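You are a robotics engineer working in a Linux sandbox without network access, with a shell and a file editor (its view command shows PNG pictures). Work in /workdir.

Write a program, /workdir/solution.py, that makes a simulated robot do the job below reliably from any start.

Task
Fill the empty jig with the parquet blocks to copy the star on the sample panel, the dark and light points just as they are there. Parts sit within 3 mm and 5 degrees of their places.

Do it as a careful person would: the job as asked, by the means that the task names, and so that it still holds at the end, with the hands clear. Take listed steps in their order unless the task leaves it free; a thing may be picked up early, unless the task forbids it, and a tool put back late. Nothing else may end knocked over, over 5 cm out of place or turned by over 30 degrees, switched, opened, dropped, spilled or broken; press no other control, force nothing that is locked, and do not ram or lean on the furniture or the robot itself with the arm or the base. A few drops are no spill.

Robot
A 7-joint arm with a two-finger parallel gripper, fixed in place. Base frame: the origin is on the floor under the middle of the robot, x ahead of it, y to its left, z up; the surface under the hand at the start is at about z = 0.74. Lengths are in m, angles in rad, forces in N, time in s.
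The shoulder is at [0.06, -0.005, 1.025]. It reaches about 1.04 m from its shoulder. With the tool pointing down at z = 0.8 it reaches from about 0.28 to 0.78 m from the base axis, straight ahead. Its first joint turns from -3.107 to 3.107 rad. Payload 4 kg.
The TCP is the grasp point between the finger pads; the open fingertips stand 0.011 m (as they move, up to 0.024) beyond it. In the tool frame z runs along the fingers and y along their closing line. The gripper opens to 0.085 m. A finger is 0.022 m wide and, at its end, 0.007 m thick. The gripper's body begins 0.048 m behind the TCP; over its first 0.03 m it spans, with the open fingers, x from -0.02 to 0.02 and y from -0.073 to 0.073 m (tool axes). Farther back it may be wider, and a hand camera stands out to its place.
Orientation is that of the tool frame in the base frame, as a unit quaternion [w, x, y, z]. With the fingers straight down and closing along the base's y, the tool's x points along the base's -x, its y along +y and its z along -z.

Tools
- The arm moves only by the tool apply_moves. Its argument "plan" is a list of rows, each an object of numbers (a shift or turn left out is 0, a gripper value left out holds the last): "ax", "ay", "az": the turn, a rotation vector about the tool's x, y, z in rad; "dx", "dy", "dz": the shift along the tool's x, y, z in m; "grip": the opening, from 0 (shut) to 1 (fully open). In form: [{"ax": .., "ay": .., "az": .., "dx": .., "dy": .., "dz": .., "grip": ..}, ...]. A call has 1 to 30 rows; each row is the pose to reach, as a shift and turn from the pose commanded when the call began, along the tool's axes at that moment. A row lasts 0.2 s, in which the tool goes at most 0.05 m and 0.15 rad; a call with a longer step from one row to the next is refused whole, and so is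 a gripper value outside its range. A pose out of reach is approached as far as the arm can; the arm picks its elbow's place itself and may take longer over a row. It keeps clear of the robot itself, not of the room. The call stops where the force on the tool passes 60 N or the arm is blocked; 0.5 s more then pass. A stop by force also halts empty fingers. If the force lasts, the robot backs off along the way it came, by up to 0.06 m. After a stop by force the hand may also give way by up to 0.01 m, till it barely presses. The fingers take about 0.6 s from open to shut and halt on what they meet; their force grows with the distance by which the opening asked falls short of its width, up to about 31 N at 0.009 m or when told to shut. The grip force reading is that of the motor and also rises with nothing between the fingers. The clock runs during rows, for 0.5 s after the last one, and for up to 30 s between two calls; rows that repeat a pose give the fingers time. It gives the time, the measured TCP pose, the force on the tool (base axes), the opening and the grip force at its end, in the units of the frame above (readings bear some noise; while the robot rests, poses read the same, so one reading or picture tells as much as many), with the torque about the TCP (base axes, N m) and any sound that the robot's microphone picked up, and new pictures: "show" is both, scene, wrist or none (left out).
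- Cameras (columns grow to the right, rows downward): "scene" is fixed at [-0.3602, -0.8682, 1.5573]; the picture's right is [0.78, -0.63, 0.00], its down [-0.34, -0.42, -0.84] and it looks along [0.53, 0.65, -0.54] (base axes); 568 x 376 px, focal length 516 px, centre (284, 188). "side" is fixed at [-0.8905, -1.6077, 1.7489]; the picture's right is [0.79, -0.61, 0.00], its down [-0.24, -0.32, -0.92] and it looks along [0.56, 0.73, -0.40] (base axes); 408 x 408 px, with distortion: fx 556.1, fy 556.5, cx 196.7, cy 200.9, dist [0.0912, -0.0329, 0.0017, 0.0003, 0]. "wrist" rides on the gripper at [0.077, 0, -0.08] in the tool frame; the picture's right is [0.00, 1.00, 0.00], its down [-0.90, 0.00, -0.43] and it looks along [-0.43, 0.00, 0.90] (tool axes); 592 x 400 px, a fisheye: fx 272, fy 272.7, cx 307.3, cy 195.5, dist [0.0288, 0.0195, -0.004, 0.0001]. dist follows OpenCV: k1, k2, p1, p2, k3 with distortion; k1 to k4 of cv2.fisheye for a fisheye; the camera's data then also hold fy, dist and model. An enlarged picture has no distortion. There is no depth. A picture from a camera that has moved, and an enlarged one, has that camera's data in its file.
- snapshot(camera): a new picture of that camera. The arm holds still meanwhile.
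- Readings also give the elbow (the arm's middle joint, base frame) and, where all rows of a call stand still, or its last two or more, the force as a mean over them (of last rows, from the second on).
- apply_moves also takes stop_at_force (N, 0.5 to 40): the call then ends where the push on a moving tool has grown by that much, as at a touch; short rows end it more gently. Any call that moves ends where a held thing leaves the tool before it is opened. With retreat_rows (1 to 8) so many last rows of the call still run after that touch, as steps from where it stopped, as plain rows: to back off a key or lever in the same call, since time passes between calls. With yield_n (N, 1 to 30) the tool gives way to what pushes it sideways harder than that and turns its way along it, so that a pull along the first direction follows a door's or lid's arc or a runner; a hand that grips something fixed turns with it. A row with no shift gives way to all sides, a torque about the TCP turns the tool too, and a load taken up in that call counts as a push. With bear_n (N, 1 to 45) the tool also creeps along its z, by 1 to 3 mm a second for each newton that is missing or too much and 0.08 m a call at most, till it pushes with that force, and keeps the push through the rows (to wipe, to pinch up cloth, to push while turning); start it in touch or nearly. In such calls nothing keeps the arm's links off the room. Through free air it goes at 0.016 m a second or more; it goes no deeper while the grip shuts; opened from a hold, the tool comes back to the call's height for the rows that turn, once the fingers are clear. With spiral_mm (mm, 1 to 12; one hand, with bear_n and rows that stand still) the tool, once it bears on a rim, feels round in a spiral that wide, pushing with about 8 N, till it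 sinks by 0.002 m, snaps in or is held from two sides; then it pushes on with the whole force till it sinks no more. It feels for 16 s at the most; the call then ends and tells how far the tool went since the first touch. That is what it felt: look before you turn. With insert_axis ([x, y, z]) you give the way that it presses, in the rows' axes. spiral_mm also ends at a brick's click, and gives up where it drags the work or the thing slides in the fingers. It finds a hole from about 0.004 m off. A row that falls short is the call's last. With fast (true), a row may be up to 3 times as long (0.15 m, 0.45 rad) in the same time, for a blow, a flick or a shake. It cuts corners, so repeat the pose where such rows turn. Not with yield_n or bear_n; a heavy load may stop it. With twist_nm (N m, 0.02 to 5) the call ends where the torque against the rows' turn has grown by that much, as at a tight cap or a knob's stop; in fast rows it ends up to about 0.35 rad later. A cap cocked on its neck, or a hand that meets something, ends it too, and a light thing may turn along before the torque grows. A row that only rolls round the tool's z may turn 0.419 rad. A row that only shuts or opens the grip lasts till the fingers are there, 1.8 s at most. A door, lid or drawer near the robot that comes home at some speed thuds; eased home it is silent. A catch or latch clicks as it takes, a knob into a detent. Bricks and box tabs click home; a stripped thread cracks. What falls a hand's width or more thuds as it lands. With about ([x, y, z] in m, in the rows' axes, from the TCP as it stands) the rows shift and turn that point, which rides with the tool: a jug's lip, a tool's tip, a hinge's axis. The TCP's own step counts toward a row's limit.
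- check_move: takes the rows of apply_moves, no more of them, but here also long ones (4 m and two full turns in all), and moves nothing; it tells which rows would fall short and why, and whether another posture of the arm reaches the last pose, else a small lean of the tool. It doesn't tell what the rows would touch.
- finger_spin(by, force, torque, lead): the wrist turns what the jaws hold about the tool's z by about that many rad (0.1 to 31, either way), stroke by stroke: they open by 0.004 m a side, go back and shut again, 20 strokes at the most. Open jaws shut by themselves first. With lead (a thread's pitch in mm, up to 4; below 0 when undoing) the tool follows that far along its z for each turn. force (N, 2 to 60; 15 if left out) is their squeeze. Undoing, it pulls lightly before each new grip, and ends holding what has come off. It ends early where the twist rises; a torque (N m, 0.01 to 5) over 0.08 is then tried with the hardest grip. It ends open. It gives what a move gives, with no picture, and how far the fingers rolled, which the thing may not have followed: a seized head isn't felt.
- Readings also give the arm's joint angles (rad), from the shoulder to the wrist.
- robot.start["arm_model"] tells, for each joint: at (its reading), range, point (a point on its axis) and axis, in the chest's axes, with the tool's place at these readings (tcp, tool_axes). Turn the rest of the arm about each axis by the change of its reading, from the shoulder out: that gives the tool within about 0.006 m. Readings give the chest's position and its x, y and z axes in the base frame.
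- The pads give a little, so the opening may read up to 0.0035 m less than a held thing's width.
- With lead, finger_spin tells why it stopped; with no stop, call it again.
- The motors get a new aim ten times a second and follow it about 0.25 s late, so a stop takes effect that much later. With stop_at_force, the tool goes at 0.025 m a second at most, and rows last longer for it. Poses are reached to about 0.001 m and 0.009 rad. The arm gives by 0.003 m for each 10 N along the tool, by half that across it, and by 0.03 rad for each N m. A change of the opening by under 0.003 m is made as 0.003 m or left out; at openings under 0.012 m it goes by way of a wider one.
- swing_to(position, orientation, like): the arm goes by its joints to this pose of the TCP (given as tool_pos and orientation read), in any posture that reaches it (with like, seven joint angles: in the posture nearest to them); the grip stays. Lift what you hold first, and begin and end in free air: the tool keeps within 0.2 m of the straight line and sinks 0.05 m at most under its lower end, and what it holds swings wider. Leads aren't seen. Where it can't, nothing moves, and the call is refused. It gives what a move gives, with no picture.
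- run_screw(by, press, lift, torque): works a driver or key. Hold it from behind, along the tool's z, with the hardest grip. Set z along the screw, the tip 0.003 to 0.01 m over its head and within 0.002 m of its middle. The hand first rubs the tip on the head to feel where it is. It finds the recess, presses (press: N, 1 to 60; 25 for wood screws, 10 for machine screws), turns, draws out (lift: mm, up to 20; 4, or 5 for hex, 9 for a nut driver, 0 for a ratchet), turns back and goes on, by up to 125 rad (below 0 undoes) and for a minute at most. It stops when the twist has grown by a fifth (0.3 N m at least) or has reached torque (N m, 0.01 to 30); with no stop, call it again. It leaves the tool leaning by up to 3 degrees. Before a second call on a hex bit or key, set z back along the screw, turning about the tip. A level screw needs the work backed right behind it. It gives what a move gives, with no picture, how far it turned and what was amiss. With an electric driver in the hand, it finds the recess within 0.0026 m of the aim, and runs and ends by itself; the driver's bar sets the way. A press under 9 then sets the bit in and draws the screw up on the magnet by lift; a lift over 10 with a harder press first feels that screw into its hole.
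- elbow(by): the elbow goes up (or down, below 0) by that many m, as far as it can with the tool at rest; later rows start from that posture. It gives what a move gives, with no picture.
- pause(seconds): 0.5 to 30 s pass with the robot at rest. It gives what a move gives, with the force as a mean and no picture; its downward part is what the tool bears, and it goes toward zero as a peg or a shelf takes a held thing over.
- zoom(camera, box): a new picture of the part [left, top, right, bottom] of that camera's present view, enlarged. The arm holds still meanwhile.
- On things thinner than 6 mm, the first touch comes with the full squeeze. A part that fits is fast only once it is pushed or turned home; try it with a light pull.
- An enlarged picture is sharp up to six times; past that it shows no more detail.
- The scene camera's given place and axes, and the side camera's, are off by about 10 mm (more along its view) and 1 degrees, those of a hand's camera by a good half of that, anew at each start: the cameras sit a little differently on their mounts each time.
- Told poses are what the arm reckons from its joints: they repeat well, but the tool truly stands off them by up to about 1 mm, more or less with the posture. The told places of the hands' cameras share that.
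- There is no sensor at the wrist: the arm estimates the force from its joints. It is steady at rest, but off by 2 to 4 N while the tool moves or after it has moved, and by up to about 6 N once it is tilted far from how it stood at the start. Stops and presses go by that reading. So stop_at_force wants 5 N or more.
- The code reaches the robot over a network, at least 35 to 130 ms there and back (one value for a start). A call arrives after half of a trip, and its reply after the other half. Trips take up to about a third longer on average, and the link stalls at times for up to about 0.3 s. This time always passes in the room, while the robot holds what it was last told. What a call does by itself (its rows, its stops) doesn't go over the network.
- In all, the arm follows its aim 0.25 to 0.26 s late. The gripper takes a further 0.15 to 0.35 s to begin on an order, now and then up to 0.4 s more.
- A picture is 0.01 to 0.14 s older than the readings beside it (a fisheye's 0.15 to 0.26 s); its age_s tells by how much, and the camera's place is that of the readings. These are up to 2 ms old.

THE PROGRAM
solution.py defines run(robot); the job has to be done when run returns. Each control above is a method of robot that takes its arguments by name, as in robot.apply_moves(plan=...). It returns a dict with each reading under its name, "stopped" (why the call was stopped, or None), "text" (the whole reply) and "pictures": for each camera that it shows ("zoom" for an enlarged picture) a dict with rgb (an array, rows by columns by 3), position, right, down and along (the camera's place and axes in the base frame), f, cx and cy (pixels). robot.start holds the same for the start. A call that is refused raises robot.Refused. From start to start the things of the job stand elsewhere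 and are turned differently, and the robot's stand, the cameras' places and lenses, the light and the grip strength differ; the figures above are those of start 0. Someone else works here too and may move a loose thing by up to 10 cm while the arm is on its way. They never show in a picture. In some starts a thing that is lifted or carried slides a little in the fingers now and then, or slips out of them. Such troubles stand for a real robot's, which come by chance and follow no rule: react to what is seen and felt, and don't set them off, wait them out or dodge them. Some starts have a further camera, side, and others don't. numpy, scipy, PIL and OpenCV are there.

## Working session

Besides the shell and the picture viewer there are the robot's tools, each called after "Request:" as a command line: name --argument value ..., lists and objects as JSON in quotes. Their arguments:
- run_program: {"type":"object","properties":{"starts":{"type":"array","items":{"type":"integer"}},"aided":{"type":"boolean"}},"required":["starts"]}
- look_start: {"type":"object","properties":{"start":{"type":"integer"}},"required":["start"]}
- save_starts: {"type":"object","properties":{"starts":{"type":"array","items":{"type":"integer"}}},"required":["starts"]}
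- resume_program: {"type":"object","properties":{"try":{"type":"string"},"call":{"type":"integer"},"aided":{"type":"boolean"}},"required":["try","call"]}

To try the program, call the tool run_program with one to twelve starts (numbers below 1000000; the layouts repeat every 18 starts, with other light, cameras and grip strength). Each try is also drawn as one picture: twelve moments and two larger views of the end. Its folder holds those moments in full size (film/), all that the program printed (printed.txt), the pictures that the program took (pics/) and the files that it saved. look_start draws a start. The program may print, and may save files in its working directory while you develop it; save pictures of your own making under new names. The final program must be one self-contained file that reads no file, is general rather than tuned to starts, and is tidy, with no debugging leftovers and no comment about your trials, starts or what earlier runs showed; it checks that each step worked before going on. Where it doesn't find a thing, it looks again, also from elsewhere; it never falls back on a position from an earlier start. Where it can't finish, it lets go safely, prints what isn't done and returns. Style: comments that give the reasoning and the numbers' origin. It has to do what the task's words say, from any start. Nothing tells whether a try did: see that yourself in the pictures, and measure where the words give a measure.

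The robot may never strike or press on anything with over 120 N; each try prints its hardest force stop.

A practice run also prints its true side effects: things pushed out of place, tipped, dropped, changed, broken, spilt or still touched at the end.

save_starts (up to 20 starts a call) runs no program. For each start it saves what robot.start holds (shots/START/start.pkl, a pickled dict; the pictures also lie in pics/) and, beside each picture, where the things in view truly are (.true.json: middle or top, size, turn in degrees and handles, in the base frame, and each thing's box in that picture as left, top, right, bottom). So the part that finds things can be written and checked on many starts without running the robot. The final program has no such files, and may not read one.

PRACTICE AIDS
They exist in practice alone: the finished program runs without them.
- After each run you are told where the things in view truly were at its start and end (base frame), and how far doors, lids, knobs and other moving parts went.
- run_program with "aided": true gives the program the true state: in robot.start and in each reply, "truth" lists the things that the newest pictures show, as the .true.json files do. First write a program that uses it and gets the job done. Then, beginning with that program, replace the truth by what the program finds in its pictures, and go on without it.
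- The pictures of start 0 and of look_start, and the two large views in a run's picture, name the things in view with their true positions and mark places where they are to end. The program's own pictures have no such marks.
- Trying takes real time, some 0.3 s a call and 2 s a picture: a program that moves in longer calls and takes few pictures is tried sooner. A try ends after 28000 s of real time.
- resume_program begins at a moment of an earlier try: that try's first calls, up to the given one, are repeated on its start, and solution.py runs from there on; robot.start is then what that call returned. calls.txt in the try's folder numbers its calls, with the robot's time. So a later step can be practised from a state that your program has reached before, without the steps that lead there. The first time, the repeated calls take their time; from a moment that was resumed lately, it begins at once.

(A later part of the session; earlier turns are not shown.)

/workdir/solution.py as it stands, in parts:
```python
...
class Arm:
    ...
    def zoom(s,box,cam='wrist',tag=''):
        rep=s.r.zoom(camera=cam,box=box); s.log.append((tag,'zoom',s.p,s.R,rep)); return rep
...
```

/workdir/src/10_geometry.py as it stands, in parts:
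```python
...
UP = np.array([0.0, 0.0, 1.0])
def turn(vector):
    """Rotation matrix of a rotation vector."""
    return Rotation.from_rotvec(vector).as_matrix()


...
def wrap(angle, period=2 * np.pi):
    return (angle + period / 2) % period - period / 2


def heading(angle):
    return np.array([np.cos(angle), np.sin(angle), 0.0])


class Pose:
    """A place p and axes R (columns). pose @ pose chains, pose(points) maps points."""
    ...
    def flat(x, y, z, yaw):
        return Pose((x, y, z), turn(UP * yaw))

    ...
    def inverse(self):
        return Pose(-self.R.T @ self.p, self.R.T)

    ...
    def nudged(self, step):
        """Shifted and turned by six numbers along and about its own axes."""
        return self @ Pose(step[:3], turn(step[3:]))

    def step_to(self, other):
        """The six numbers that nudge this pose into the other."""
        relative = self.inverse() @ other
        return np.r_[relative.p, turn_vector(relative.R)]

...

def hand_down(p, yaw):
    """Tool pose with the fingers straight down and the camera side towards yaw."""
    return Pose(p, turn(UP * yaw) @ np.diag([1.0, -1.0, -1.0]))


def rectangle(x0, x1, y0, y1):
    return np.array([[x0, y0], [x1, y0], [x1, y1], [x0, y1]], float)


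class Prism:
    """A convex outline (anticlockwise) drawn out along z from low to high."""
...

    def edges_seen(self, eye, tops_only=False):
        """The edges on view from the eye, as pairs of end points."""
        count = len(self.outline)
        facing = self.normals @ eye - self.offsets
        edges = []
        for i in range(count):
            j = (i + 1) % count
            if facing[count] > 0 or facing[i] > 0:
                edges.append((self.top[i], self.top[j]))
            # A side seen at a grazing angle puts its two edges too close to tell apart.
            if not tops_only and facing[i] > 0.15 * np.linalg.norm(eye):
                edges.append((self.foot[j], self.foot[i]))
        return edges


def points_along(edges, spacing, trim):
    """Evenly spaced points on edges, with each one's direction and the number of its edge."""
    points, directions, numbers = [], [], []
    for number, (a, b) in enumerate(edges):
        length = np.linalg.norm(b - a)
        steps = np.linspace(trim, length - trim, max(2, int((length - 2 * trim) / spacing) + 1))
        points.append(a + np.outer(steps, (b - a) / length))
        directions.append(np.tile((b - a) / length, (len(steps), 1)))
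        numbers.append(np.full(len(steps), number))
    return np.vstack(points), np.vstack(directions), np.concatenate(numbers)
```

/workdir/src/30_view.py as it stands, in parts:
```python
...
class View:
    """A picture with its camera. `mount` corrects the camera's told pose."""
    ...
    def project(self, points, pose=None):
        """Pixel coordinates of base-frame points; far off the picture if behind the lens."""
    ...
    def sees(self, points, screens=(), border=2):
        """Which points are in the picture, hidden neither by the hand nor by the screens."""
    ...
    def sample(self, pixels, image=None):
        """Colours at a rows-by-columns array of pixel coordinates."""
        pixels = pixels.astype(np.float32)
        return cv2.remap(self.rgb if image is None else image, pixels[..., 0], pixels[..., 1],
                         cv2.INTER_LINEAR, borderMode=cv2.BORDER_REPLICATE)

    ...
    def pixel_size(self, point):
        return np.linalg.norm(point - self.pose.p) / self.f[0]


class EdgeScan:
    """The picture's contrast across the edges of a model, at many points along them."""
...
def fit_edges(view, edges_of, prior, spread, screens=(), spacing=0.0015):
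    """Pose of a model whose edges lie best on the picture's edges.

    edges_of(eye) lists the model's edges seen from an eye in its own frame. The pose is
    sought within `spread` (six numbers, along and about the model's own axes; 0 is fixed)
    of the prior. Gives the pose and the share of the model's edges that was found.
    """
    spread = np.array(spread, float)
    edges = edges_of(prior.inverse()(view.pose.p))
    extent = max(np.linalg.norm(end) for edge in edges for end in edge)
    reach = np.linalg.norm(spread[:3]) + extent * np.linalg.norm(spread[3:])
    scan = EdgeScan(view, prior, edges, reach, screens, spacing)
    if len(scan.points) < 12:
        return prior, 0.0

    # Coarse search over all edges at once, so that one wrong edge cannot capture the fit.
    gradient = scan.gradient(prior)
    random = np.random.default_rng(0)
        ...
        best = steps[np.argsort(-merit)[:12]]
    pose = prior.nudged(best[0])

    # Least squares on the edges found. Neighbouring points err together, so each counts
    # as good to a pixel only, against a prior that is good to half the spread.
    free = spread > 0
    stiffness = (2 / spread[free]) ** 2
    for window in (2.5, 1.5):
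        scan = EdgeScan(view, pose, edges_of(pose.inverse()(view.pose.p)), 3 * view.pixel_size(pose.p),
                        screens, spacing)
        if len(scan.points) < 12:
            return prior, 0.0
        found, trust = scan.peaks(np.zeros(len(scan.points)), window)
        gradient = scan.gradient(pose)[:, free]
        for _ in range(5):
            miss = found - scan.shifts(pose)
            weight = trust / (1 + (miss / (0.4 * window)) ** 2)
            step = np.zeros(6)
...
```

View /workdir/view/m.png

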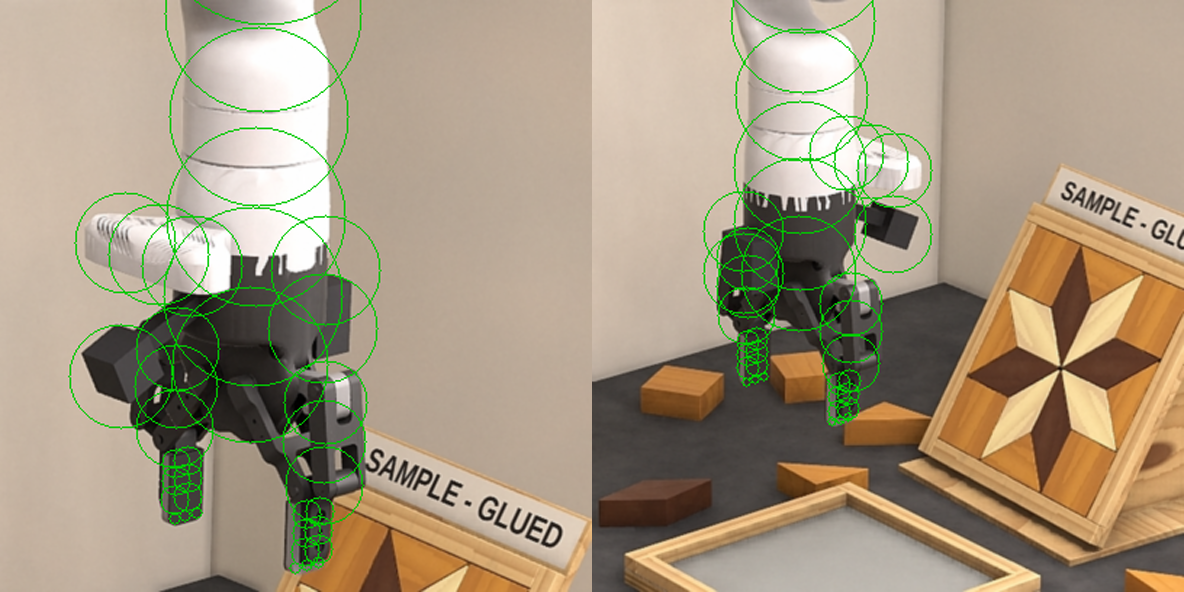

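```bash
cd /workdir; cat > src/20_parts.py <<'E'
# ---------------------------------------------------------------- the parts and the hand
# Sizes were measured in enlarged hand-camera pictures and with the gripper.

BENCH_Z = 0.740
THICKNESS = 0.022
FLOOR_Z = BENCH_Z + 0.012  # the jig's floor
FRAME_Z = BENCH_Z + 0.022  # the top of its frame
LAID_Z = FLOOR_Z + THICKNESS  # the top of a block in the jig
INNER, OUTER = 0.0896, 0.1046  # half widths of the frame
SIDE = 0.052  # side of the pattern's squares and diamonds
SQUARE, DIAMOND, TRIANGLE = 0.0512, 0.0360, 0.0358  # widths across; a triangle's is its height
EIGHTH = np.pi / 4


class Shape:
    """A kind of block. Its frame lies in the top face, midway between the fingers that hold it."""

    def __init__(self, outline, period, grips, spare_grips=()):
        self.prism = Prism(outline, -THICKNESS, 0.0)
        self.period = period  # the least turn after which it looks the same
        # A grip is (closing direction, width, centre). Spare ones serve only to fetch a block.
        self.grips, self.spare_grips = list(grips), list(spare_grips)
        self.radius = np.linalg.norm(self.prism.outline, axis=1).max()


def cut_tips(outline, depth=0.0013):
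    """Cuts back the acute corners, which are rounded on the blocks."""
    corners = []
    for before, at, after in zip(np.roll(outline, 1, 0), outline, np.roll(outline, -1, 0)):
        ways = [(end - at) / np.linalg.norm(end - at) for end in (before, after)]
        corners += [at + depth * way for way in ways] if ways[0] @ ways[1] > 0.5 else [at]
    return np.array(corners)


def make_shapes():
    long, short = DIAMOND / 2 / np.sin(EIGHTH / 2), DIAMOND / 2 / np.cos(EIGHTH / 2)
    half, middle = TRIANGLE / 2, (0.0, 0.0)
    diamond = Shape(cut_tips(np.array([[long, 0], [0, short], [-long, 0], [0, -short]])), np.pi,
                    [(1.5 * EIGHTH, DIAMOND, middle), (2.5 * EIGHTH, DIAMOND, middle)])
    square = Shape(rectangle(-SQUARE / 2, SQUARE / 2, -SQUARE / 2, SQUARE / 2), np.pi / 2,
                   [(0.0, SQUARE, middle), (np.pi / 2, SQUARE, middle)])
    # A triangle has no parallel sides: it is held between its long side and its square
    # corner, or at a pinch between a short side and the sharp corner facing it.
    triangle = Shape(cut_tips(np.array([[half, -TRIANGLE], [half, TRIANGLE], [-half, 0]])), 2 * np.pi,
                     [(0.0, TRIANGLE - 0.0003, middle)],
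                     [(side * EIGHTH, 0.0495, (0.002, side * (half - 0.0025))) for side in (1, -1)])
    return {"square": square, "triangle": triangle, "dark": diamond, "light": diamond}


SHAPES = make_shapes()

# The jig, in a frame on the middle of its rim's top.
JIG_BOX = Prism(rectangle(-OUTER, OUTER, -OUTER, OUTER), BENCH_Z - FRAME_Z, 0.0)
JIG_BATTEN = Prism(rectangle(INNER, OUTER, -OUTER, OUTER), BENCH_Z - FRAME_Z, 0.0)
JIG_BRACKET = Prism(rectangle(OUTER, OUTER + 0.023, -0.012, 0.012), BENCH_Z - FRAME_Z, BENCH_Z - FRAME_Z + 0.006)
QUARTERS = [Pose.flat(0, 0, 0, k * np.pi / 2) for k in range(4)]

# The sample, in a frame on the bench under its star with x away from the viewer: the panel
# leans at 60 degrees, and a wedge (side outline drawn across its width) encloses it all.
PANEL = Pose((0, 0, 0.104), turn((0, -np.pi / 3, 0)))
EASEL = Prism([(-0.072, 0), (0.128, 0), (0.098, 0.215), (0.072, 0.230), (-0.072, 0.006)], -0.106, 0.106)
EASEL_FRAME = Pose(R=turn((np.pi / 2, 0, 0)))

FULL_OPEN = 0.085


def fingertip(width):
    """How far the fingertips stand beyond the TCP: they swing on 57.5 mm links."""
    return np.sqrt(0.0575 ** 2 - (width / 2 - 0.0055) ** 2) - 0.0335


def finger_balls(width):
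    """Balls (x, y, z, radius in the tool frame) that fill the two fingers."""
    tip, balls = fingertip(width), []
    for side in (-1, 1):
        balls += [(x, side * (width / 2 + y), tip - 0.002, 0.002)
                  for x in (-0.009, -0.003, 0.003, 0.009) for y in (0.002, 0.005)]
        balls += [(x, side * (width / 2 + 0.007), tip - back, 0.007)
                  for x in (-0.004, 0.004) for back in (0.012, 0.022, 0.032)]
    return np.array(balls)


def body_balls(width):
    """Balls that fill the linkages, the gripper, the wrist and what is mounted on them."""
    tip, balls = fingertip(width), []
    for side in (-1, 1):
        balls += [(0, side * (width / 2 + 0.014), tip - 0.050, 0.020)]
        balls += [(0, side * (width / 4 + 0.034), tip - back, 0.022) for back in (0.07, 0.09)]
    balls += [(0, 0, -0.085, 0.040), (0, 0, -0.12, 0.046), (0, 0, -0.16, 0.046), (0, 0, -0.21, 0.046),
              (0, 0, -0.26, 0.050), (0, 0, -0.31, 0.060)]
    balls += [(0.084, 0, -0.095, 0.027), (-0.048, 0, -0.095, 0.028), (-0.048, 0, -0.125, 0.028)]
    balls += [(0.062, y, -0.152, 0.027) for y in (-0.025, 0, 0.025)]
    return np.array(balls)


def hand_screens(width):
    """Boxes (tool frame) round what the hand camera sees of the hand."""
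    tip, boxes = fingertip(width), [Prism(rectangle(-0.03, 0.03, -0.05, 0.05), -0.12, -0.045)]
    for side in (-1, 1):
        for half, near, far, end in ((0.0125, -0.001, 0.016, tip + 0.0015), (0.021, -0.004, 0.04, tip - 0.034)):
            y = sorted((side * (width / 2 + near), side * (width / 2 + far)))
            boxes.append(Prism(rectangle(-half, half, *y), -0.07, end))
    return boxes


E
cat > src/40_find.py <<'E'
# ---------------------------------------------------------------- finding things

class Grid:
    """A square grid in plan; rows run along its y, columns along its x."""

    def __init__(self, centre, half, cell, yaw=0.0):
        self.frame, self.cell = Pose.flat(centre[0], centre[1], 0, yaw), cell
        self.middle = int(half / cell)
        axis = np.arange(-self.middle, self.middle + 1) * cell
        x, y = np.meshgrid(axis, axis)
        self.ground = self.frame(np.dstack([x, y, np.zeros_like(x)]))

    def at(self, z):
        return self.ground + UP * z


def warmth(rgb):
    """Red against blue: high on wood, whatever its brightness."""
    return np.log((rgb[..., 0] + 6) / (rgb[..., 2] + 6))


def lightness(rgb):
    return np.log(rgb.mean(-1) + 6)


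def find_jig(view, near):
    """Rough pose of the jig (a square ring of wood round a bare floor) and a score, or None."""
    cell, best = 0.004, (None, 0.0)
    wood = (warmth(view.rgb) + 0.3 * lightness(view.rgb)).astype(np.float32)
    ring = int(round((INNER + OUTER) / 2 / cell))
    for yaw in np.radians(np.arange(0, 90, 5)):
        grid = Grid(near, 0.7, cell, yaw)
        points = grid.at(FRAME_Z)
        seen = view.sees(points).astype(np.float32)
        image = view.sample(view.project(points), wood)
        total = []
        for axis, size in ((0, (2 * ring - 8, 3)), (1, (3, 2 * ring - 8))):
            share = cv2.blur(seen, size)
            bar = cv2.blur(image * seen, size) / np.maximum(share, 1e-3)
            ridge = (bar - np.maximum(np.roll(bar, 5, axis), np.roll(bar, -5, axis))).clip(0, 0.4)
            ridge *= np.minimum(np.roll(share, 5, axis), np.roll(share, -5, axis)) > 0.3
            total += [np.roll(ridge, way * ring, axis) for way in (1, -1)]
        score = np.sort(total, 0)[:3].mean(0)  # the best side is left out: single bars abound
        index = np.unravel_index(score.argmax(), score.shape)
        if score[index] > best[1]:
            best = (Pose.flat(*points[index], yaw), float(score[index]))
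    return best


E
cat > dev/lib.py <<'E'
import glob,pickle,sys,json,time
sys.path.insert(0,'/workdir/dev'); from mont import mont
for f in sorted(glob.glob('/workdir/src/*.py')): exec(compile(open(f).read(),f,'exec'))
def truth(s):
    th={}
    for f in glob.glob(f'/workdir/shots/{s%18}/pics/*.true.json'):
        for t in json.load(open(f))['things']: th[(t['name'],tuple(t['centre']))]=t
    out=[]
    for t in th.values():
        k={'oak square':'square','oak triangle':'triangle','walnut diamond':'dark','maple diamond':'light'}[t['name']]
        out.append((k,Pose.flat(*t['centre'][:2],0.762,np.radians(t['yaw']+(90 if k in('dark','light') else 0)))))
    return out
def bgr(v): return np.ascontiguousarray(v.rgb[:,:,::-1].astype(np.uint8))
def draw(im,v,prism,pose,col=(0,255,0),tops=False):
    for a,b in prism.edges_seen(pose.inverse()(v.pose.p),tops):
        u=v.project(pose(np.linspace(a,b,8)))
        if np.abs(u).max()<3000: cv2.polylines(im,[(u*16).round().astype(np.int32)],False,col,1,cv2.LINE_AA,4)
E
cat > dev/t_jig.py <<'E'
exec(open('dev/lib.py').read())
for s in range(18):
    d=pickle.load(open(f'shots/{s}/start.pkl','rb'))
    q=d['orientation']; T=Pose(d['tool_pos'],Rotation.from_quat(q[1:]+q[:1]).as_matrix())
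    o=[]; t=time.time()
    for c,p in d['pictures'].items():
        v=View(p,None,[(b,T) for b in hand_screens(0.085)] if c=='wrist' else ())
        j,sc=find_jig(v,T.p); o.append(f'{c} {np.round(j.p[:2],3)} {np.degrees(j.yaw):.0f} {sc:.2f}')
    print(s,*o,round(time.time()-t,1))
E
python3 dev/t_jig.py
```

```text
0 scene [0.479 0.016] 0 0.27 wrist [ 0.459 -0.   ] 0 0.40 side [ 0.324 -0.708] 5 0.12 3.6
1 scene [0.225 0.515] 45 0.40 wrist [0.214 0.515] 45 0.26 side [0.234 0.461] 45 0.09 3.7
2 scene [0.486 0.148] 0 0.40 wrist [0.458 0.148] 0 0.40 side [ 0.114 -0.36 ] 0 0.13 3.6
3 scene [0.554 0.278] 0 0.36 wrist [0.554 0.262] 0 0.40 side [0.538 0.238] 0 0.19 3.7
4 scene [0.463 0.223] 0 0.28 wrist [0.459 0.203] 0 0.40 side [ 0.548 -0.021] 85 0.13 3.6
5 scene [0.545 0.228] 85 0.31 wrist [0.571 0.196] 5 0.38 side [ 0.401 -0.283] 0 0.13 3.5
6 scene [ 0.552 -0.181] 40 0.40 wrist [ 0.552 -0.182] 45 0.40 side [ 0.532 -0.185] 45 0.21 3.5
7 scene [0.315 0.449] 45 0.24 wrist [0.325 0.473] 40 0.40 side [0.321 0.449] 45 0.19 3.8
8 scene [0.437 0.236] 0 0.27 wrist [0.413 0.248] 0 0.13 side [0.407 0.228] 85 0.17 3.4
9 scene [0.483 0.232] 45 0.36 wrist [0.458 0.263] 45 0.40 side [0.457 0.225] 40 0.11 3.3
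10 scene [0.331 0.421] 45 0.32 wrist [0.322 0.407] 45 0.40 side [0.322 0.379] 45 0.20 3.6
11 scene [0.46  0.278] 45 0.28 wrist [0.457 0.264] 45 0.40 side [ 0.683 -0.3  ] 85 0.10 3.6
12 scene [0.526 0.246] 0 0.24 wrist [0.506 0.206] 0 0.40 side [ 0.346 -0.273] 5 0.12 3.7
13 scene [0.305 0.443] 40 0.35 wrist [0.291 0.435] 45 0.38 side [0.299 0.404] 45 0.15 3.8
14 scene [0.62  0.164] 0 0.28 wrist [0.616 0.148] 0 0.35 side [0.614 0.163] 85 0.21 3.7
15 scene [0.446 0.131] 0 0.40 wrist [0.462 0.167] 0 0.23 side [0.45  0.119] 0 0.17 3.5
16 scene [0.524 0.283] 0 0.26 wrist [0.512 0.263] 0 0.40 side [0.512 0.247] 0 0.15 3.3
17 scene [0.457 0.29 ] 50 0.32 wrist [0.46  0.257] 45 0.40 side [0.463 0.277] 45 0.16 3.3
```

```bash
cd /workdir; python3 - <<'E'
import re
p='src/10_geometry.py'; s=open(p).read()
a=s.index('    def edges_seen'); b=s.index('def points_along')
s=s[:a]+'''    def edges_seen(self, eye, pixel):
        """The level edges on view from an eye above, as pairs of end points."""
        ends = zip(self.top, np.roll(self.top, -1, 0))
        return [edge for a, b in ends if np.linalg.norm(b - a) > 0.01
                for edge in wall_edges(a, b, self.high - self.low, eye, pixel)]


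def wall_edges(a, b, height, eye, pixel):
    """What shows of the top edge a-b and the foot of a wall that faces to the right of it."""
    outward = np.cross(b - a, UP) / np.linalg.norm(b - a)
    sight = eye - (a + b) / 2
    apparent = height * (outward @ sight) / np.linalg.norm(sight) / pixel
    if apparent < 0.3:
        return [(a, b)]
    if apparent < 2.5:  # the two edges would blur into one
        return []
    return [(a, b), (a - UP * height, b - UP * height)]


'''+s[b:]
s=s.replace('''def hand_down(p, yaw):
    """Tool pose with the fingers straight down and the camera side towards yaw."""
    return Pose(p, turn(UP * yaw) @ np.diag([1.0, -1.0, -1.0]))
''','''# A stance is a tool pose as six numbers: x, y, z, the yaw of the camera's side, and the lean
# of the fingers from straight down as a rotation vector's x and y. The yaw is not wrapped, so
# a straight line between two stances never winds the last joint past its end.
FINGERS_DOWN = np.diag([1.0, -1.0, -1.0])


def stance_axes(stances):
    stances = np.atleast_2d(stances)
    lean = np.c_[stances[:, 4:], np.zeros(len(stances))]
    return turn(lean) @ turn(np.outer(stances[:, 3], UP)) @ FINGERS_DOWN


def pose_of(stance):
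    return Pose(stance[:3], stance_axes(stance)[0])


def stance_of(pose, yaw_near):
    axis = np.cross(-UP, pose.R[:, 2])
    lean = axis / np.sinc(pose.tilt / np.pi)
    yaw = Pose(R=turn(-lean) @ pose.R).yaw
    return np.r_[pose.p, yaw_near + wrap(yaw - yaw_near), lean[:2]]


def raised(stance, by):
    return stance + np.r_[0, 0, by, 0, 0, 0]


def at_height(stance, z):
    return raised(stance, z - stance[2])


def between(start, end, shift, angle):
    """Stances from just after start to end, at most `shift` and `angle` apart."""
    way = end - start
    count = int(np.ceil(max(np.linalg.norm(way[:3]) / shift, np.linalg.norm(way[3:]) / angle, 1e-6)))
    return start + np.outer(np.arange(1, count + 1) / count, way)
''')
open(p,'w').write(s)
p='src/30_view.py'; s=open(p).read()
s=s.replace("    edges = edges_of(prior.inverse()(view.pose.p))\n","    pixel = view.pixel_size(prior.p)\n    edges = edges_of(prior.inverse()(view.pose.p), pixel)\n    if not edges:\n        return prior, 0.0\n")
s=s.replace('''        scan = EdgeScan(view, pose, edges_of(pose.inverse()(view.pose.p)), 3 * view.pixel_size(pose.p),
                        screens, spacing)''','''        scan = EdgeScan(view, pose, edges, 3 * pixel, screens, spacing)''')
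s=s.replace("edges_of(eye) lists","edges_of(eye, pixel) lists")
open(p,'w').write(s)
E
cat > src/50_arm.py <<'E'
# ---------------------------------------------------------------- the arm

class Trouble(Exception):
    """A step did not work out; the message says which."""


class Arm:
    """Moves the tool between stances and takes the hand camera's pictures."""

    def __init__(self, robot):
        self.robot = robot
        start = robot.start
        model = start["arm_model"]
        shoulder, elbow, wrist = (np.array(model["point"][i]) for i in (1, 3, 5))
        self.shoulder = np.array(start["chest position"]) + np.r_[model["point"][0][:2], shoulder[2]]
        self.upper, self.fore = np.linalg.norm(elbow - shoulder), np.linalg.norm(wrist - elbow)
        self.hand = np.linalg.norm(model["tcp"] - wrist)
        self.read(start)
        self.aim = self.pose  # the pose last commanded, from which rows count
        self.mount = Pose()  # the hand camera's true pose in its told one
        self.lens = View(start["pictures"]["wrist"])
        self.camera = self.pose.inverse() @ self.lens.told

    def read(self, reply):
        w, x, y, z = reply["orientation"]
        self.pose = Pose(reply["tool_pos"], Rotation.from_quat([x, y, z, w]).as_matrix())
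        self.width, self.joints = reply["width"], reply["joint angles"]
        self.elbow, self.force = np.array(reply["elbow"]), np.array(reply["force"])
        self.stopped = reply["stopped"]

    def bearing(self, point):
        return np.arctan2(point[1] - self.shoulder[1], point[0] - self.shoulder[0])

    def radius(self, point):
        return np.hypot(point[0] - self.shoulder[0], point[1] - self.shoulder[1])

    def stance_for(self, pose):
        """The stance of a tool pose, with the last joint within half a turn of its middle."""
        return stance_of(pose, self.bearing(pose.p - self.hand * pose.R[:, 2]))

    @property
    def stance(self):
        wrist = self.pose.p - self.hand * self.pose.R[:, 2]
        return stance_of(self.aim, self.bearing(wrist) + self.joints[6])

    def posture(self, stances):
        """Elbow, wrist and whether the joints allow it, for each stance, with the elbow on top."""
        stances, axes = np.atleast_2d(stances), stance_axes(stances)
        fingers = axes[:, :, 2]
        wrist = stances[:, :3] - self.hand * fingers
        span = np.linalg.norm(wrist - self.shoulder, axis=1, keepdims=True)
        out = (wrist - self.shoulder) / span
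        across = np.cross(UP, out)
        across /= np.linalg.norm(across, axis=1, keepdims=True)
        cosine = ((self.upper ** 2 + span ** 2 - self.fore ** 2) / (2 * self.upper * span)).clip(-1, 1)
        elbow = self.shoulder + self.upper * (cosine * out + np.sqrt(1 - cosine ** 2) * np.cross(out, across))
        forearm = (wrist - elbow) / self.fore
        bend = np.arctan2((np.cross(forearm, fingers) * across).sum(1), (forearm * fingers).sum(1))
        roll = np.arctan2((forearm * axes[:, :, 1]).sum(1), (forearm * axes[:, :, 0]).sum(1))
        # The joints' ranges less a reserve; a straight wrist is singular and is kept off too.
        allowed = ((span[:, 0] > 0.262) & (span[:, 0] < self.upper + self.fore - 0.02)
                   & (bend > 0.15) & (bend < 1.9) & (np.abs(roll) < 2.85))
        return elbow, wrist, allowed

    def send(self, poses, width=None, **options):
        """One call, a row for each pose. True if it was not stopped."""
        rows = [dict(zip(("dx", "dy", "dz", "ax", "ay", "az"), map(float, self.aim.step_to(pose)))) for pose in poses]
        if width is not None:
            for row in rows:
                row["grip"] = float(np.clip(width / FULL_OPEN, 0, 1))
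        self.read(self.robot.apply_moves(plan=rows, **options))
        # The commanded pose is not told, so it is reckoned; readings scatter half a millimetre
        # round it and only keep the reckoning from drifting, except after a stop.
        miss = poses[-1].step_to(self.pose)
        lost = self.stopped or np.linalg.norm(miss[:3]) > 0.002 or np.linalg.norm(miss[3:]) > 0.02
        self.aim = self.pose if lost else poses[-1].nudged(0.2 * miss)
        return not self.stopped

    def move(self, *stances, width=None, step=0.04, settle=0, **options):
        """Straight lines through the stances, resting `settle` rows at the end. True if not stopped."""
        rows, start = [], self.stance
        for number, stance in enumerate(stances):
            # The arm lags its aim by a row and would cut corners, so it rests at them.
            rows += list(between(start, stance, step, 0.14)) + [stance] * (number < len(stances) - 1)
            start = stance
        rows += [start] * settle
        while rows:
            count = min(len(rows), 21)  # 21 rows turn less than half a turn
            if not self.send([pose_of(row) for row in rows[:count]], width, **options):
                return False
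            rows = rows[count:]
        return True

    def grip(self, width):
        return self.send([self.aim], width)

    def view(self, picture):
        tool = View(picture).told @ self.camera.inverse()
        view = View(picture, self.mount, [(box, tool) for box in hand_screens(self.width)])
        view.tool = tool
        return view

    def look(self, points=None):
        """The hand camera's whole picture, or an enlarged one round the points."""
        if points is None:
            return self.view(self.robot.snapshot(camera="wrist")["pictures"]["wrist"])
        pixels = self.lens.project(points, self.pose @ self.camera @ self.mount)
        low = np.clip(pixels.min(0) - 8, (90, 0), self.lens.size - (150, 100))
        high = np.clip(pixels.max(0) + 8, low + 60, self.lens.size - (80, 0))
        box = [int(v) for v in (*low, *high)]
        return self.view(self.robot.zoom(camera="wrist", box=box)["pictures"]["zoom"])

    def stance_to_see(self, point, yaw, z, slant=0.2):
        """Fingers down at height z, with the point `slant` rad from straight under the lens."""
        lens = self.camera.p
        offset = (z - lens[2] - point[2]) * np.tan(slant) - lens[0]
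        return np.r_[(point + offset * heading(yaw))[:2], z, yaw, 0, 0]


E
cat > dev/build.sh <<'E'
#!/bin/bash
# build.sh [extra files]: solution.py = the sources (+ development extras)
cd /workdir; cat src/*.py "$@" > solution.py; python3 -m py_compile solution.py
E
chmod +x dev/build.sh
cat > dev/x_survey.py <<'E'
import pickle
def run(robot):
    arm=Arm(robot); log=[]
    found=[find_jig(arm.view(robot.start['pictures']['wrist']),arm.pose.p),find_jig(View(robot.start['pictures']['scene']),arm.pose.p)]
    jig=max(found,key=lambda f:f[1])[0]
    b=arm.bearing(jig.p)
    def rec(tag,name,rep): log.append((tag,rep['pictures'][name],arm.width))
    print('start',arm.joints,np.round(arm.stance,3))
    if arm.joints[1]<0:
        r=robot.elbow(by=0.3); print(r['text']); arm.read(r)
    arm.move(at_height(arm.stance,max(1.03,arm.stance[2])))
    sgn=np.sign(arm.joints[6])
    for z,rels in ((1.03,(2.4,0.8,-0.8,-2.4)),(0.87,(-2.4,-0.8,0.8,2.4))):
        for rel in rels:
            st=arm.stance_to_see(jig.p,b+sgn*rel,z)
            ok=arm.move(st,settle=1)
            print(ok,np.round(st,3),np.round((arm.pose.p-st[:3])*1000,1),arm.joints,arm.posture(st)[2],np.round(arm.elbow-arm.posture(st)[0][0],3))
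            rec('high' if z>1 else 'low','wrist',robot.snapshot(camera='wrist'))
            if z>1:
                pixels=arm.lens.project(jig(JIG_BOX.corners*1.15),arm.pose@arm.camera)
                rec('zoom','zoom',robot.zoom(camera='wrist',box=[int(v) for v in (*pixels.min(0).clip(0),*pixels.max(0))]))
    r=robot.elbow(by=0.3); print(r['joint angles'],r['elbow'],r['tool_pos'],arm.pose.p)
    pickle.dump((robot.start,(jig.p,jig.yaw),log),open('survey.pkl','wb'))
E
dev/build.sh dev/x_survey.py
```

```text
(no output)
```

Request:
run_program --starts '[20,26]'

```text
start 20: the program ran to its end; ended at 31 s after 22 calls; force stops 0; side effects: none; picture: runs/006_start20/film.png
truly, at the start (base frame, m): walnut diamond middle [0.474, 0.395, 0.751], turned -86.0 degrees; maple diamond middle [0.457, -0.021, 0.751], turned 121.0 degrees; walnut diamond middle [0.327, -0.071, 0.751], turned -92.0 degrees; maple diamond middle [0.302, 0.223, 0.751], turned -169.0 degrees; walnut diamond middle [0.32, 0.432, 0.751], turned -108.0 degrees; maple diamond middle [0.419, -0.179, 0.751], turned -98.0 degrees; walnut diamond middle [0.301, 0.014, 0.751], turned -19.0 degrees; maple diamond middle [0.355, 0.507, 0.751], turned -82.0 degrees; oak triangle middle [0.49, 0.316, 0.751], turned -116.0 degrees; oak triangle middle [0.559, -0.194, 0.751], turned 125.0 degrees; oak triangle middle [0.551, 0.488, 0.751], turned 60.0 degrees; oak triangle middle [0.311, -0.276, 0.751], turned 77.0 degrees; oak square middle [0.655, 0.378, 0.751], turned -180.0 degrees; oak square middle [0.661, 0.001, 0.751], turned -102.0 degrees; oak square middle [0.641, 0.481, 0.751], turned -144.0 degrees; oak square middle [0.585, -0.082, 0.751], turned 59.0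 degrees
truly, at the end (base frame, m): walnut diamond middle [0.474, 0.395, 0.751], turned -86.0 degrees; maple diamond middle [0.457, -0.021, 0.751], turned 121.0 degrees; walnut diamond middle [0.327, -0.071, 0.751], turned -92.0 degrees; maple diamond middle [0.302, 0.223, 0.751], turned -169.0 degrees; walnut diamond middle [0.32, 0.432, 0.751], turned -108.0 degrees; maple diamond middle [0.419, -0.179, 0.751], turned -98.0 degrees; walnut diamond middle [0.301, 0.014, 0.751], turned -19.0 degrees; maple diamond middle [0.355, 0.507, 0.751], turned -82.0 degrees; oak triangle middle [0.49, 0.316, 0.751], turned -116.0 degrees; oak triangle middle [0.559, -0.194, 0.751], turned 125.0 degrees; oak triangle middle [0.551, 0.488, 0.751], turned 60.0 degrees; oak triangle middle [0.311, -0.276, 0.751], turned 77.0 degrees; oak square middle [0.655, 0.378, 0.751], turned -180.0 degrees; oak square middle [0.661, 0.001, 0.751], turned -102.0 degrees; oak square middle [0.641, 0.481, 0.751], turned -144.0 degrees; oak square middle [0.585, -0.082, 0.751], turned 59.0 degrees
start [0.351, 0.51, 0.763, 1.415, -0.351, 1.354, -2.717] [ 5.410e-01 -5.500e-02  1.012e+00 -3.140e+00 -2.000e-03 -0.000e+00]
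True [ 0.472  0.151  1.03  -2.06   0.     0.   ] [-0.8  0.2 -0.2] [0.688, 0.339, 0.476, 1.531, -0.157, 1.307, -2.253] [ True] [-0.014  0.039 -0.002]
True [ 0.464  0.148  1.03  -0.46   0.     0.   ] [-0.2  0.6  0. ] [0.471, 0.307, 0.164, 1.543, -0.047, 1.297, -0.764] [ True] [-0.003  0.009 -0.   ]
True [0.467 0.139 1.03  1.14  0.    0.   ] [-0.  -0.2  0.4] [0.232, 0.314, -0.129, 1.534, 0.042, 1.297, 0.773] [ True] [ 0.006 -0.017 -0.001]
True [0.475 0.142 1.03  2.74  0.    0.   ] [-0.2 -0.5 -0.4] [0.035, 0.36, -0.415, 1.504, 0.147, 1.306, 2.278] [ True] [ 0.016 -0.045 -0.003]
True [0.505 0.13  0.87  2.74  0.    0.   ] [-0.7  0.4  0.1] [0.038, 0.592, -0.367, 1.705, 0.257, 0.89, 2.232] [ True] [ 0.019 -0.059 -0.007]
True [0.453 0.11  0.87  1.14  0.    0.   ] [0.3 0.6 0.2] [0.318, 0.457, 0.063, 1.901, -0.035, 0.784, 0.901] [ True] [-0.002  0.003 -0.   ]
True [ 0.435  0.162  0.87  -0.46   0.     0.   ] [-0.7 -0.   0.7] [0.749, 0.482, 0.482, 1.913, -0.305, 0.82, -0.559] [ True] [-0.022  0.056 -0.006]
True [ 0.488  0.179  0.87  -2.06   0.     0.   ] [ 0.  -0.3 -0.4] [0.956, 0.693, 0.897, 1.735, -0.623, 1.026, -1.892] [ True] [-0.042  0.132 -0.037]
[0.581, 0.564, 0.279, 1.719, -0.19, 0.881, -2.279] [0.2518, 0.12, 1.379] [0.4885, 0.1794, 0.8699] [0.4877 0.1789 0.8696]

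start 26: the program ran to its end; ended at 29 s after 22 calls; force stops 0; side effects: none; picture: runs/006_start26/film.png
truly, at the start (base frame, m): walnut diamond middle [0.248, 0.623, 0.751], turned -177.0 degrees; maple diamond middle [0.237, 0.076, 0.751], turned -13.0 degrees; walnut diamond middle [0.538, -0.088, 0.751], turned -8.0 degrees; maple diamond middle [0.251, 0.37, 0.751], turned -178.0 degrees; walnut diamond middle [0.278, 0.51, 0.751], turned 148.0 degrees; maple diamond middle [0.251, -0.085, 0.751], turned 150.0 degrees; walnut diamond middle [0.453, -0.097, 0.751], turned -10.0 degrees; maple diamond middle [0.542, 0.456, 0.751], turned 29.0 degrees; oak triangle middle [0.364, 0.44, 0.751], turned -171.0 degrees; oak triangle middle [0.446, 0.009, 0.751], turned -61.0 degrees; oak triangle middle [0.447, 0.496, 0.751], turned 8.0 degrees; oak triangle middle [0.334, 0.057, 0.751], turned 103.0 degrees; oak square middle [0.626, 0.454, 0.751], turned 7.0 degrees; oak square middle [0.522, 0.102, 0.751], turned 104.0 degrees; oak square middle [0.674, 0.554, 0.751], turned -179.0 degrees; oak square middle [0.645, 0.018, 0.751], turned -180.0 degrees
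truly, at the end (base frame, m): walnut diamond middle [0.248, 0.623, 0.751], turned -177.0 degrees; maple diamond middle [0.237, 0.076, 0.751], turned -13.0 degrees; walnut diamond middle [0.538, -0.088, 0.751], turned -8.0 degrees; maple diamond middle [0.251, 0.37, 0.751], turned -178.0 degrees; walnut diamond middle [0.278, 0.51, 0.751], turned 148.0 degrees; maple diamond middle [0.251, -0.085, 0.751], turned 150.0 degrees; walnut diamond middle [0.453, -0.097, 0.751], turned -10.0 degrees; maple diamond middle [0.542, 0.456, 0.751], turned 29.0 degrees; oak triangle middle [0.364, 0.44, 0.751], turned -171.0 degrees; oak triangle middle [0.446, 0.009, 0.751], turned -61.0 degrees; oak triangle middle [0.447, 0.496, 0.751], turned 8.0 degrees; oak triangle middle [0.334, 0.057, 0.751], turned 103.0 degrees; oak square middle [0.626, 0.454, 0.751], turned 7.0 degrees; oak square middle [0.522, 0.102, 0.751], turned 104.0 degrees; oak square middle [0.674, 0.554, 0.751], turned -179.0 degrees; oak square middle [0.645, 0.018, 0.751], turned -180.0 degrees
start [1.171, 0.286, -0.003, 1.587, -0.002, 1.267, 1.965] [2.210e-01 3.880e-01 1.025e+00 3.140e+00 2.000e-03 2.000e-03]
True [0.42  0.255 1.03  3.027 0.    0.   ] [-0.1 -0.5  0.3] [0.726, 0.333, 0.159, 1.506, -0.052, 1.309, 2.466] [ True] [-0.005  0.008 -0.   ]
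True [0.412 0.249 1.03  1.427 0.    0.   ] [-0.1  0.   0.3] [0.946, 0.321, 0.461, 1.55, -0.145, 1.306, 0.962] [ True] [-0.021  0.033 -0.003]
True [ 0.406  0.257  1.03  -0.173  0.     0.   ] [-0.3 -0.2 -0.1] [1.176, 0.361, 0.768, 1.559, -0.257, 1.328, -0.553] [ True] [-0.038  0.061 -0.009]
True [ 0.414  0.263  1.03  -1.773  0.     0.   ] [-0.4  0.3 -0.3] [1.386, 0.504, 1.182, 1.536, -0.469, 1.412, -1.944] [ True] [-0.063  0.121 -0.032]
True [ 0.421  0.295  0.87  -1.773  0.     0.   ] [ 0.5  0.1 -0.3] [1.297, 0.745, 1.011, 1.726, -0.705, 1.082, -1.829] [ True] [-0.088  0.134 -0.051]
True [ 0.374  0.263  0.87  -0.173  0.     0.   ] [0.1 0.4 0.1] [1.143, 0.51, 0.63, 1.911, -0.391, 0.843, -0.48] [ True] [-0.05   0.067 -0.012]
True [0.407 0.217 0.87  1.427 0.    0.   ] [ 0.2 -0.7 -0.6] [0.688, 0.459, 0.185, 1.908, -0.12, 0.782, 0.993] [ True] [-0.011  0.016  0.   ]
True [0.452 0.251 0.87  3.027 0.    0.   ] [-0.3  0.1  0.3] [0.421, 0.574, -0.22, 1.7, 0.152, 0.88, 2.325] [ True] [ 0.021 -0.033 -0.002]
[0.421, 0.574, -0.218, 1.702, 0.152, 0.88, 2.325] [0.27, 0.088, 1.3791] [0.4518, 0.2513, 0.8704] [0.4518 0.2514 0.8703]
```

```bash
cd /workdir; sed -i '/print(ok,np.round/d; /r=robot.elbow(by=0.3); print(r\[.joint angles/d' dev/x_survey.py; sed -i "s/r=robot.elbow(by=0.3); print(r\['text'\]); arm.read(r)/r=robot.elbow(by=0.3); print(r['joint angles'],r['elbow']); arm.read(r)/; s/    pickle.dump/    print(arm.joints); pickle.dump/" dev/x_survey.py; dev/build.sh dev/x_survey.py
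```

```text
(no output)
```

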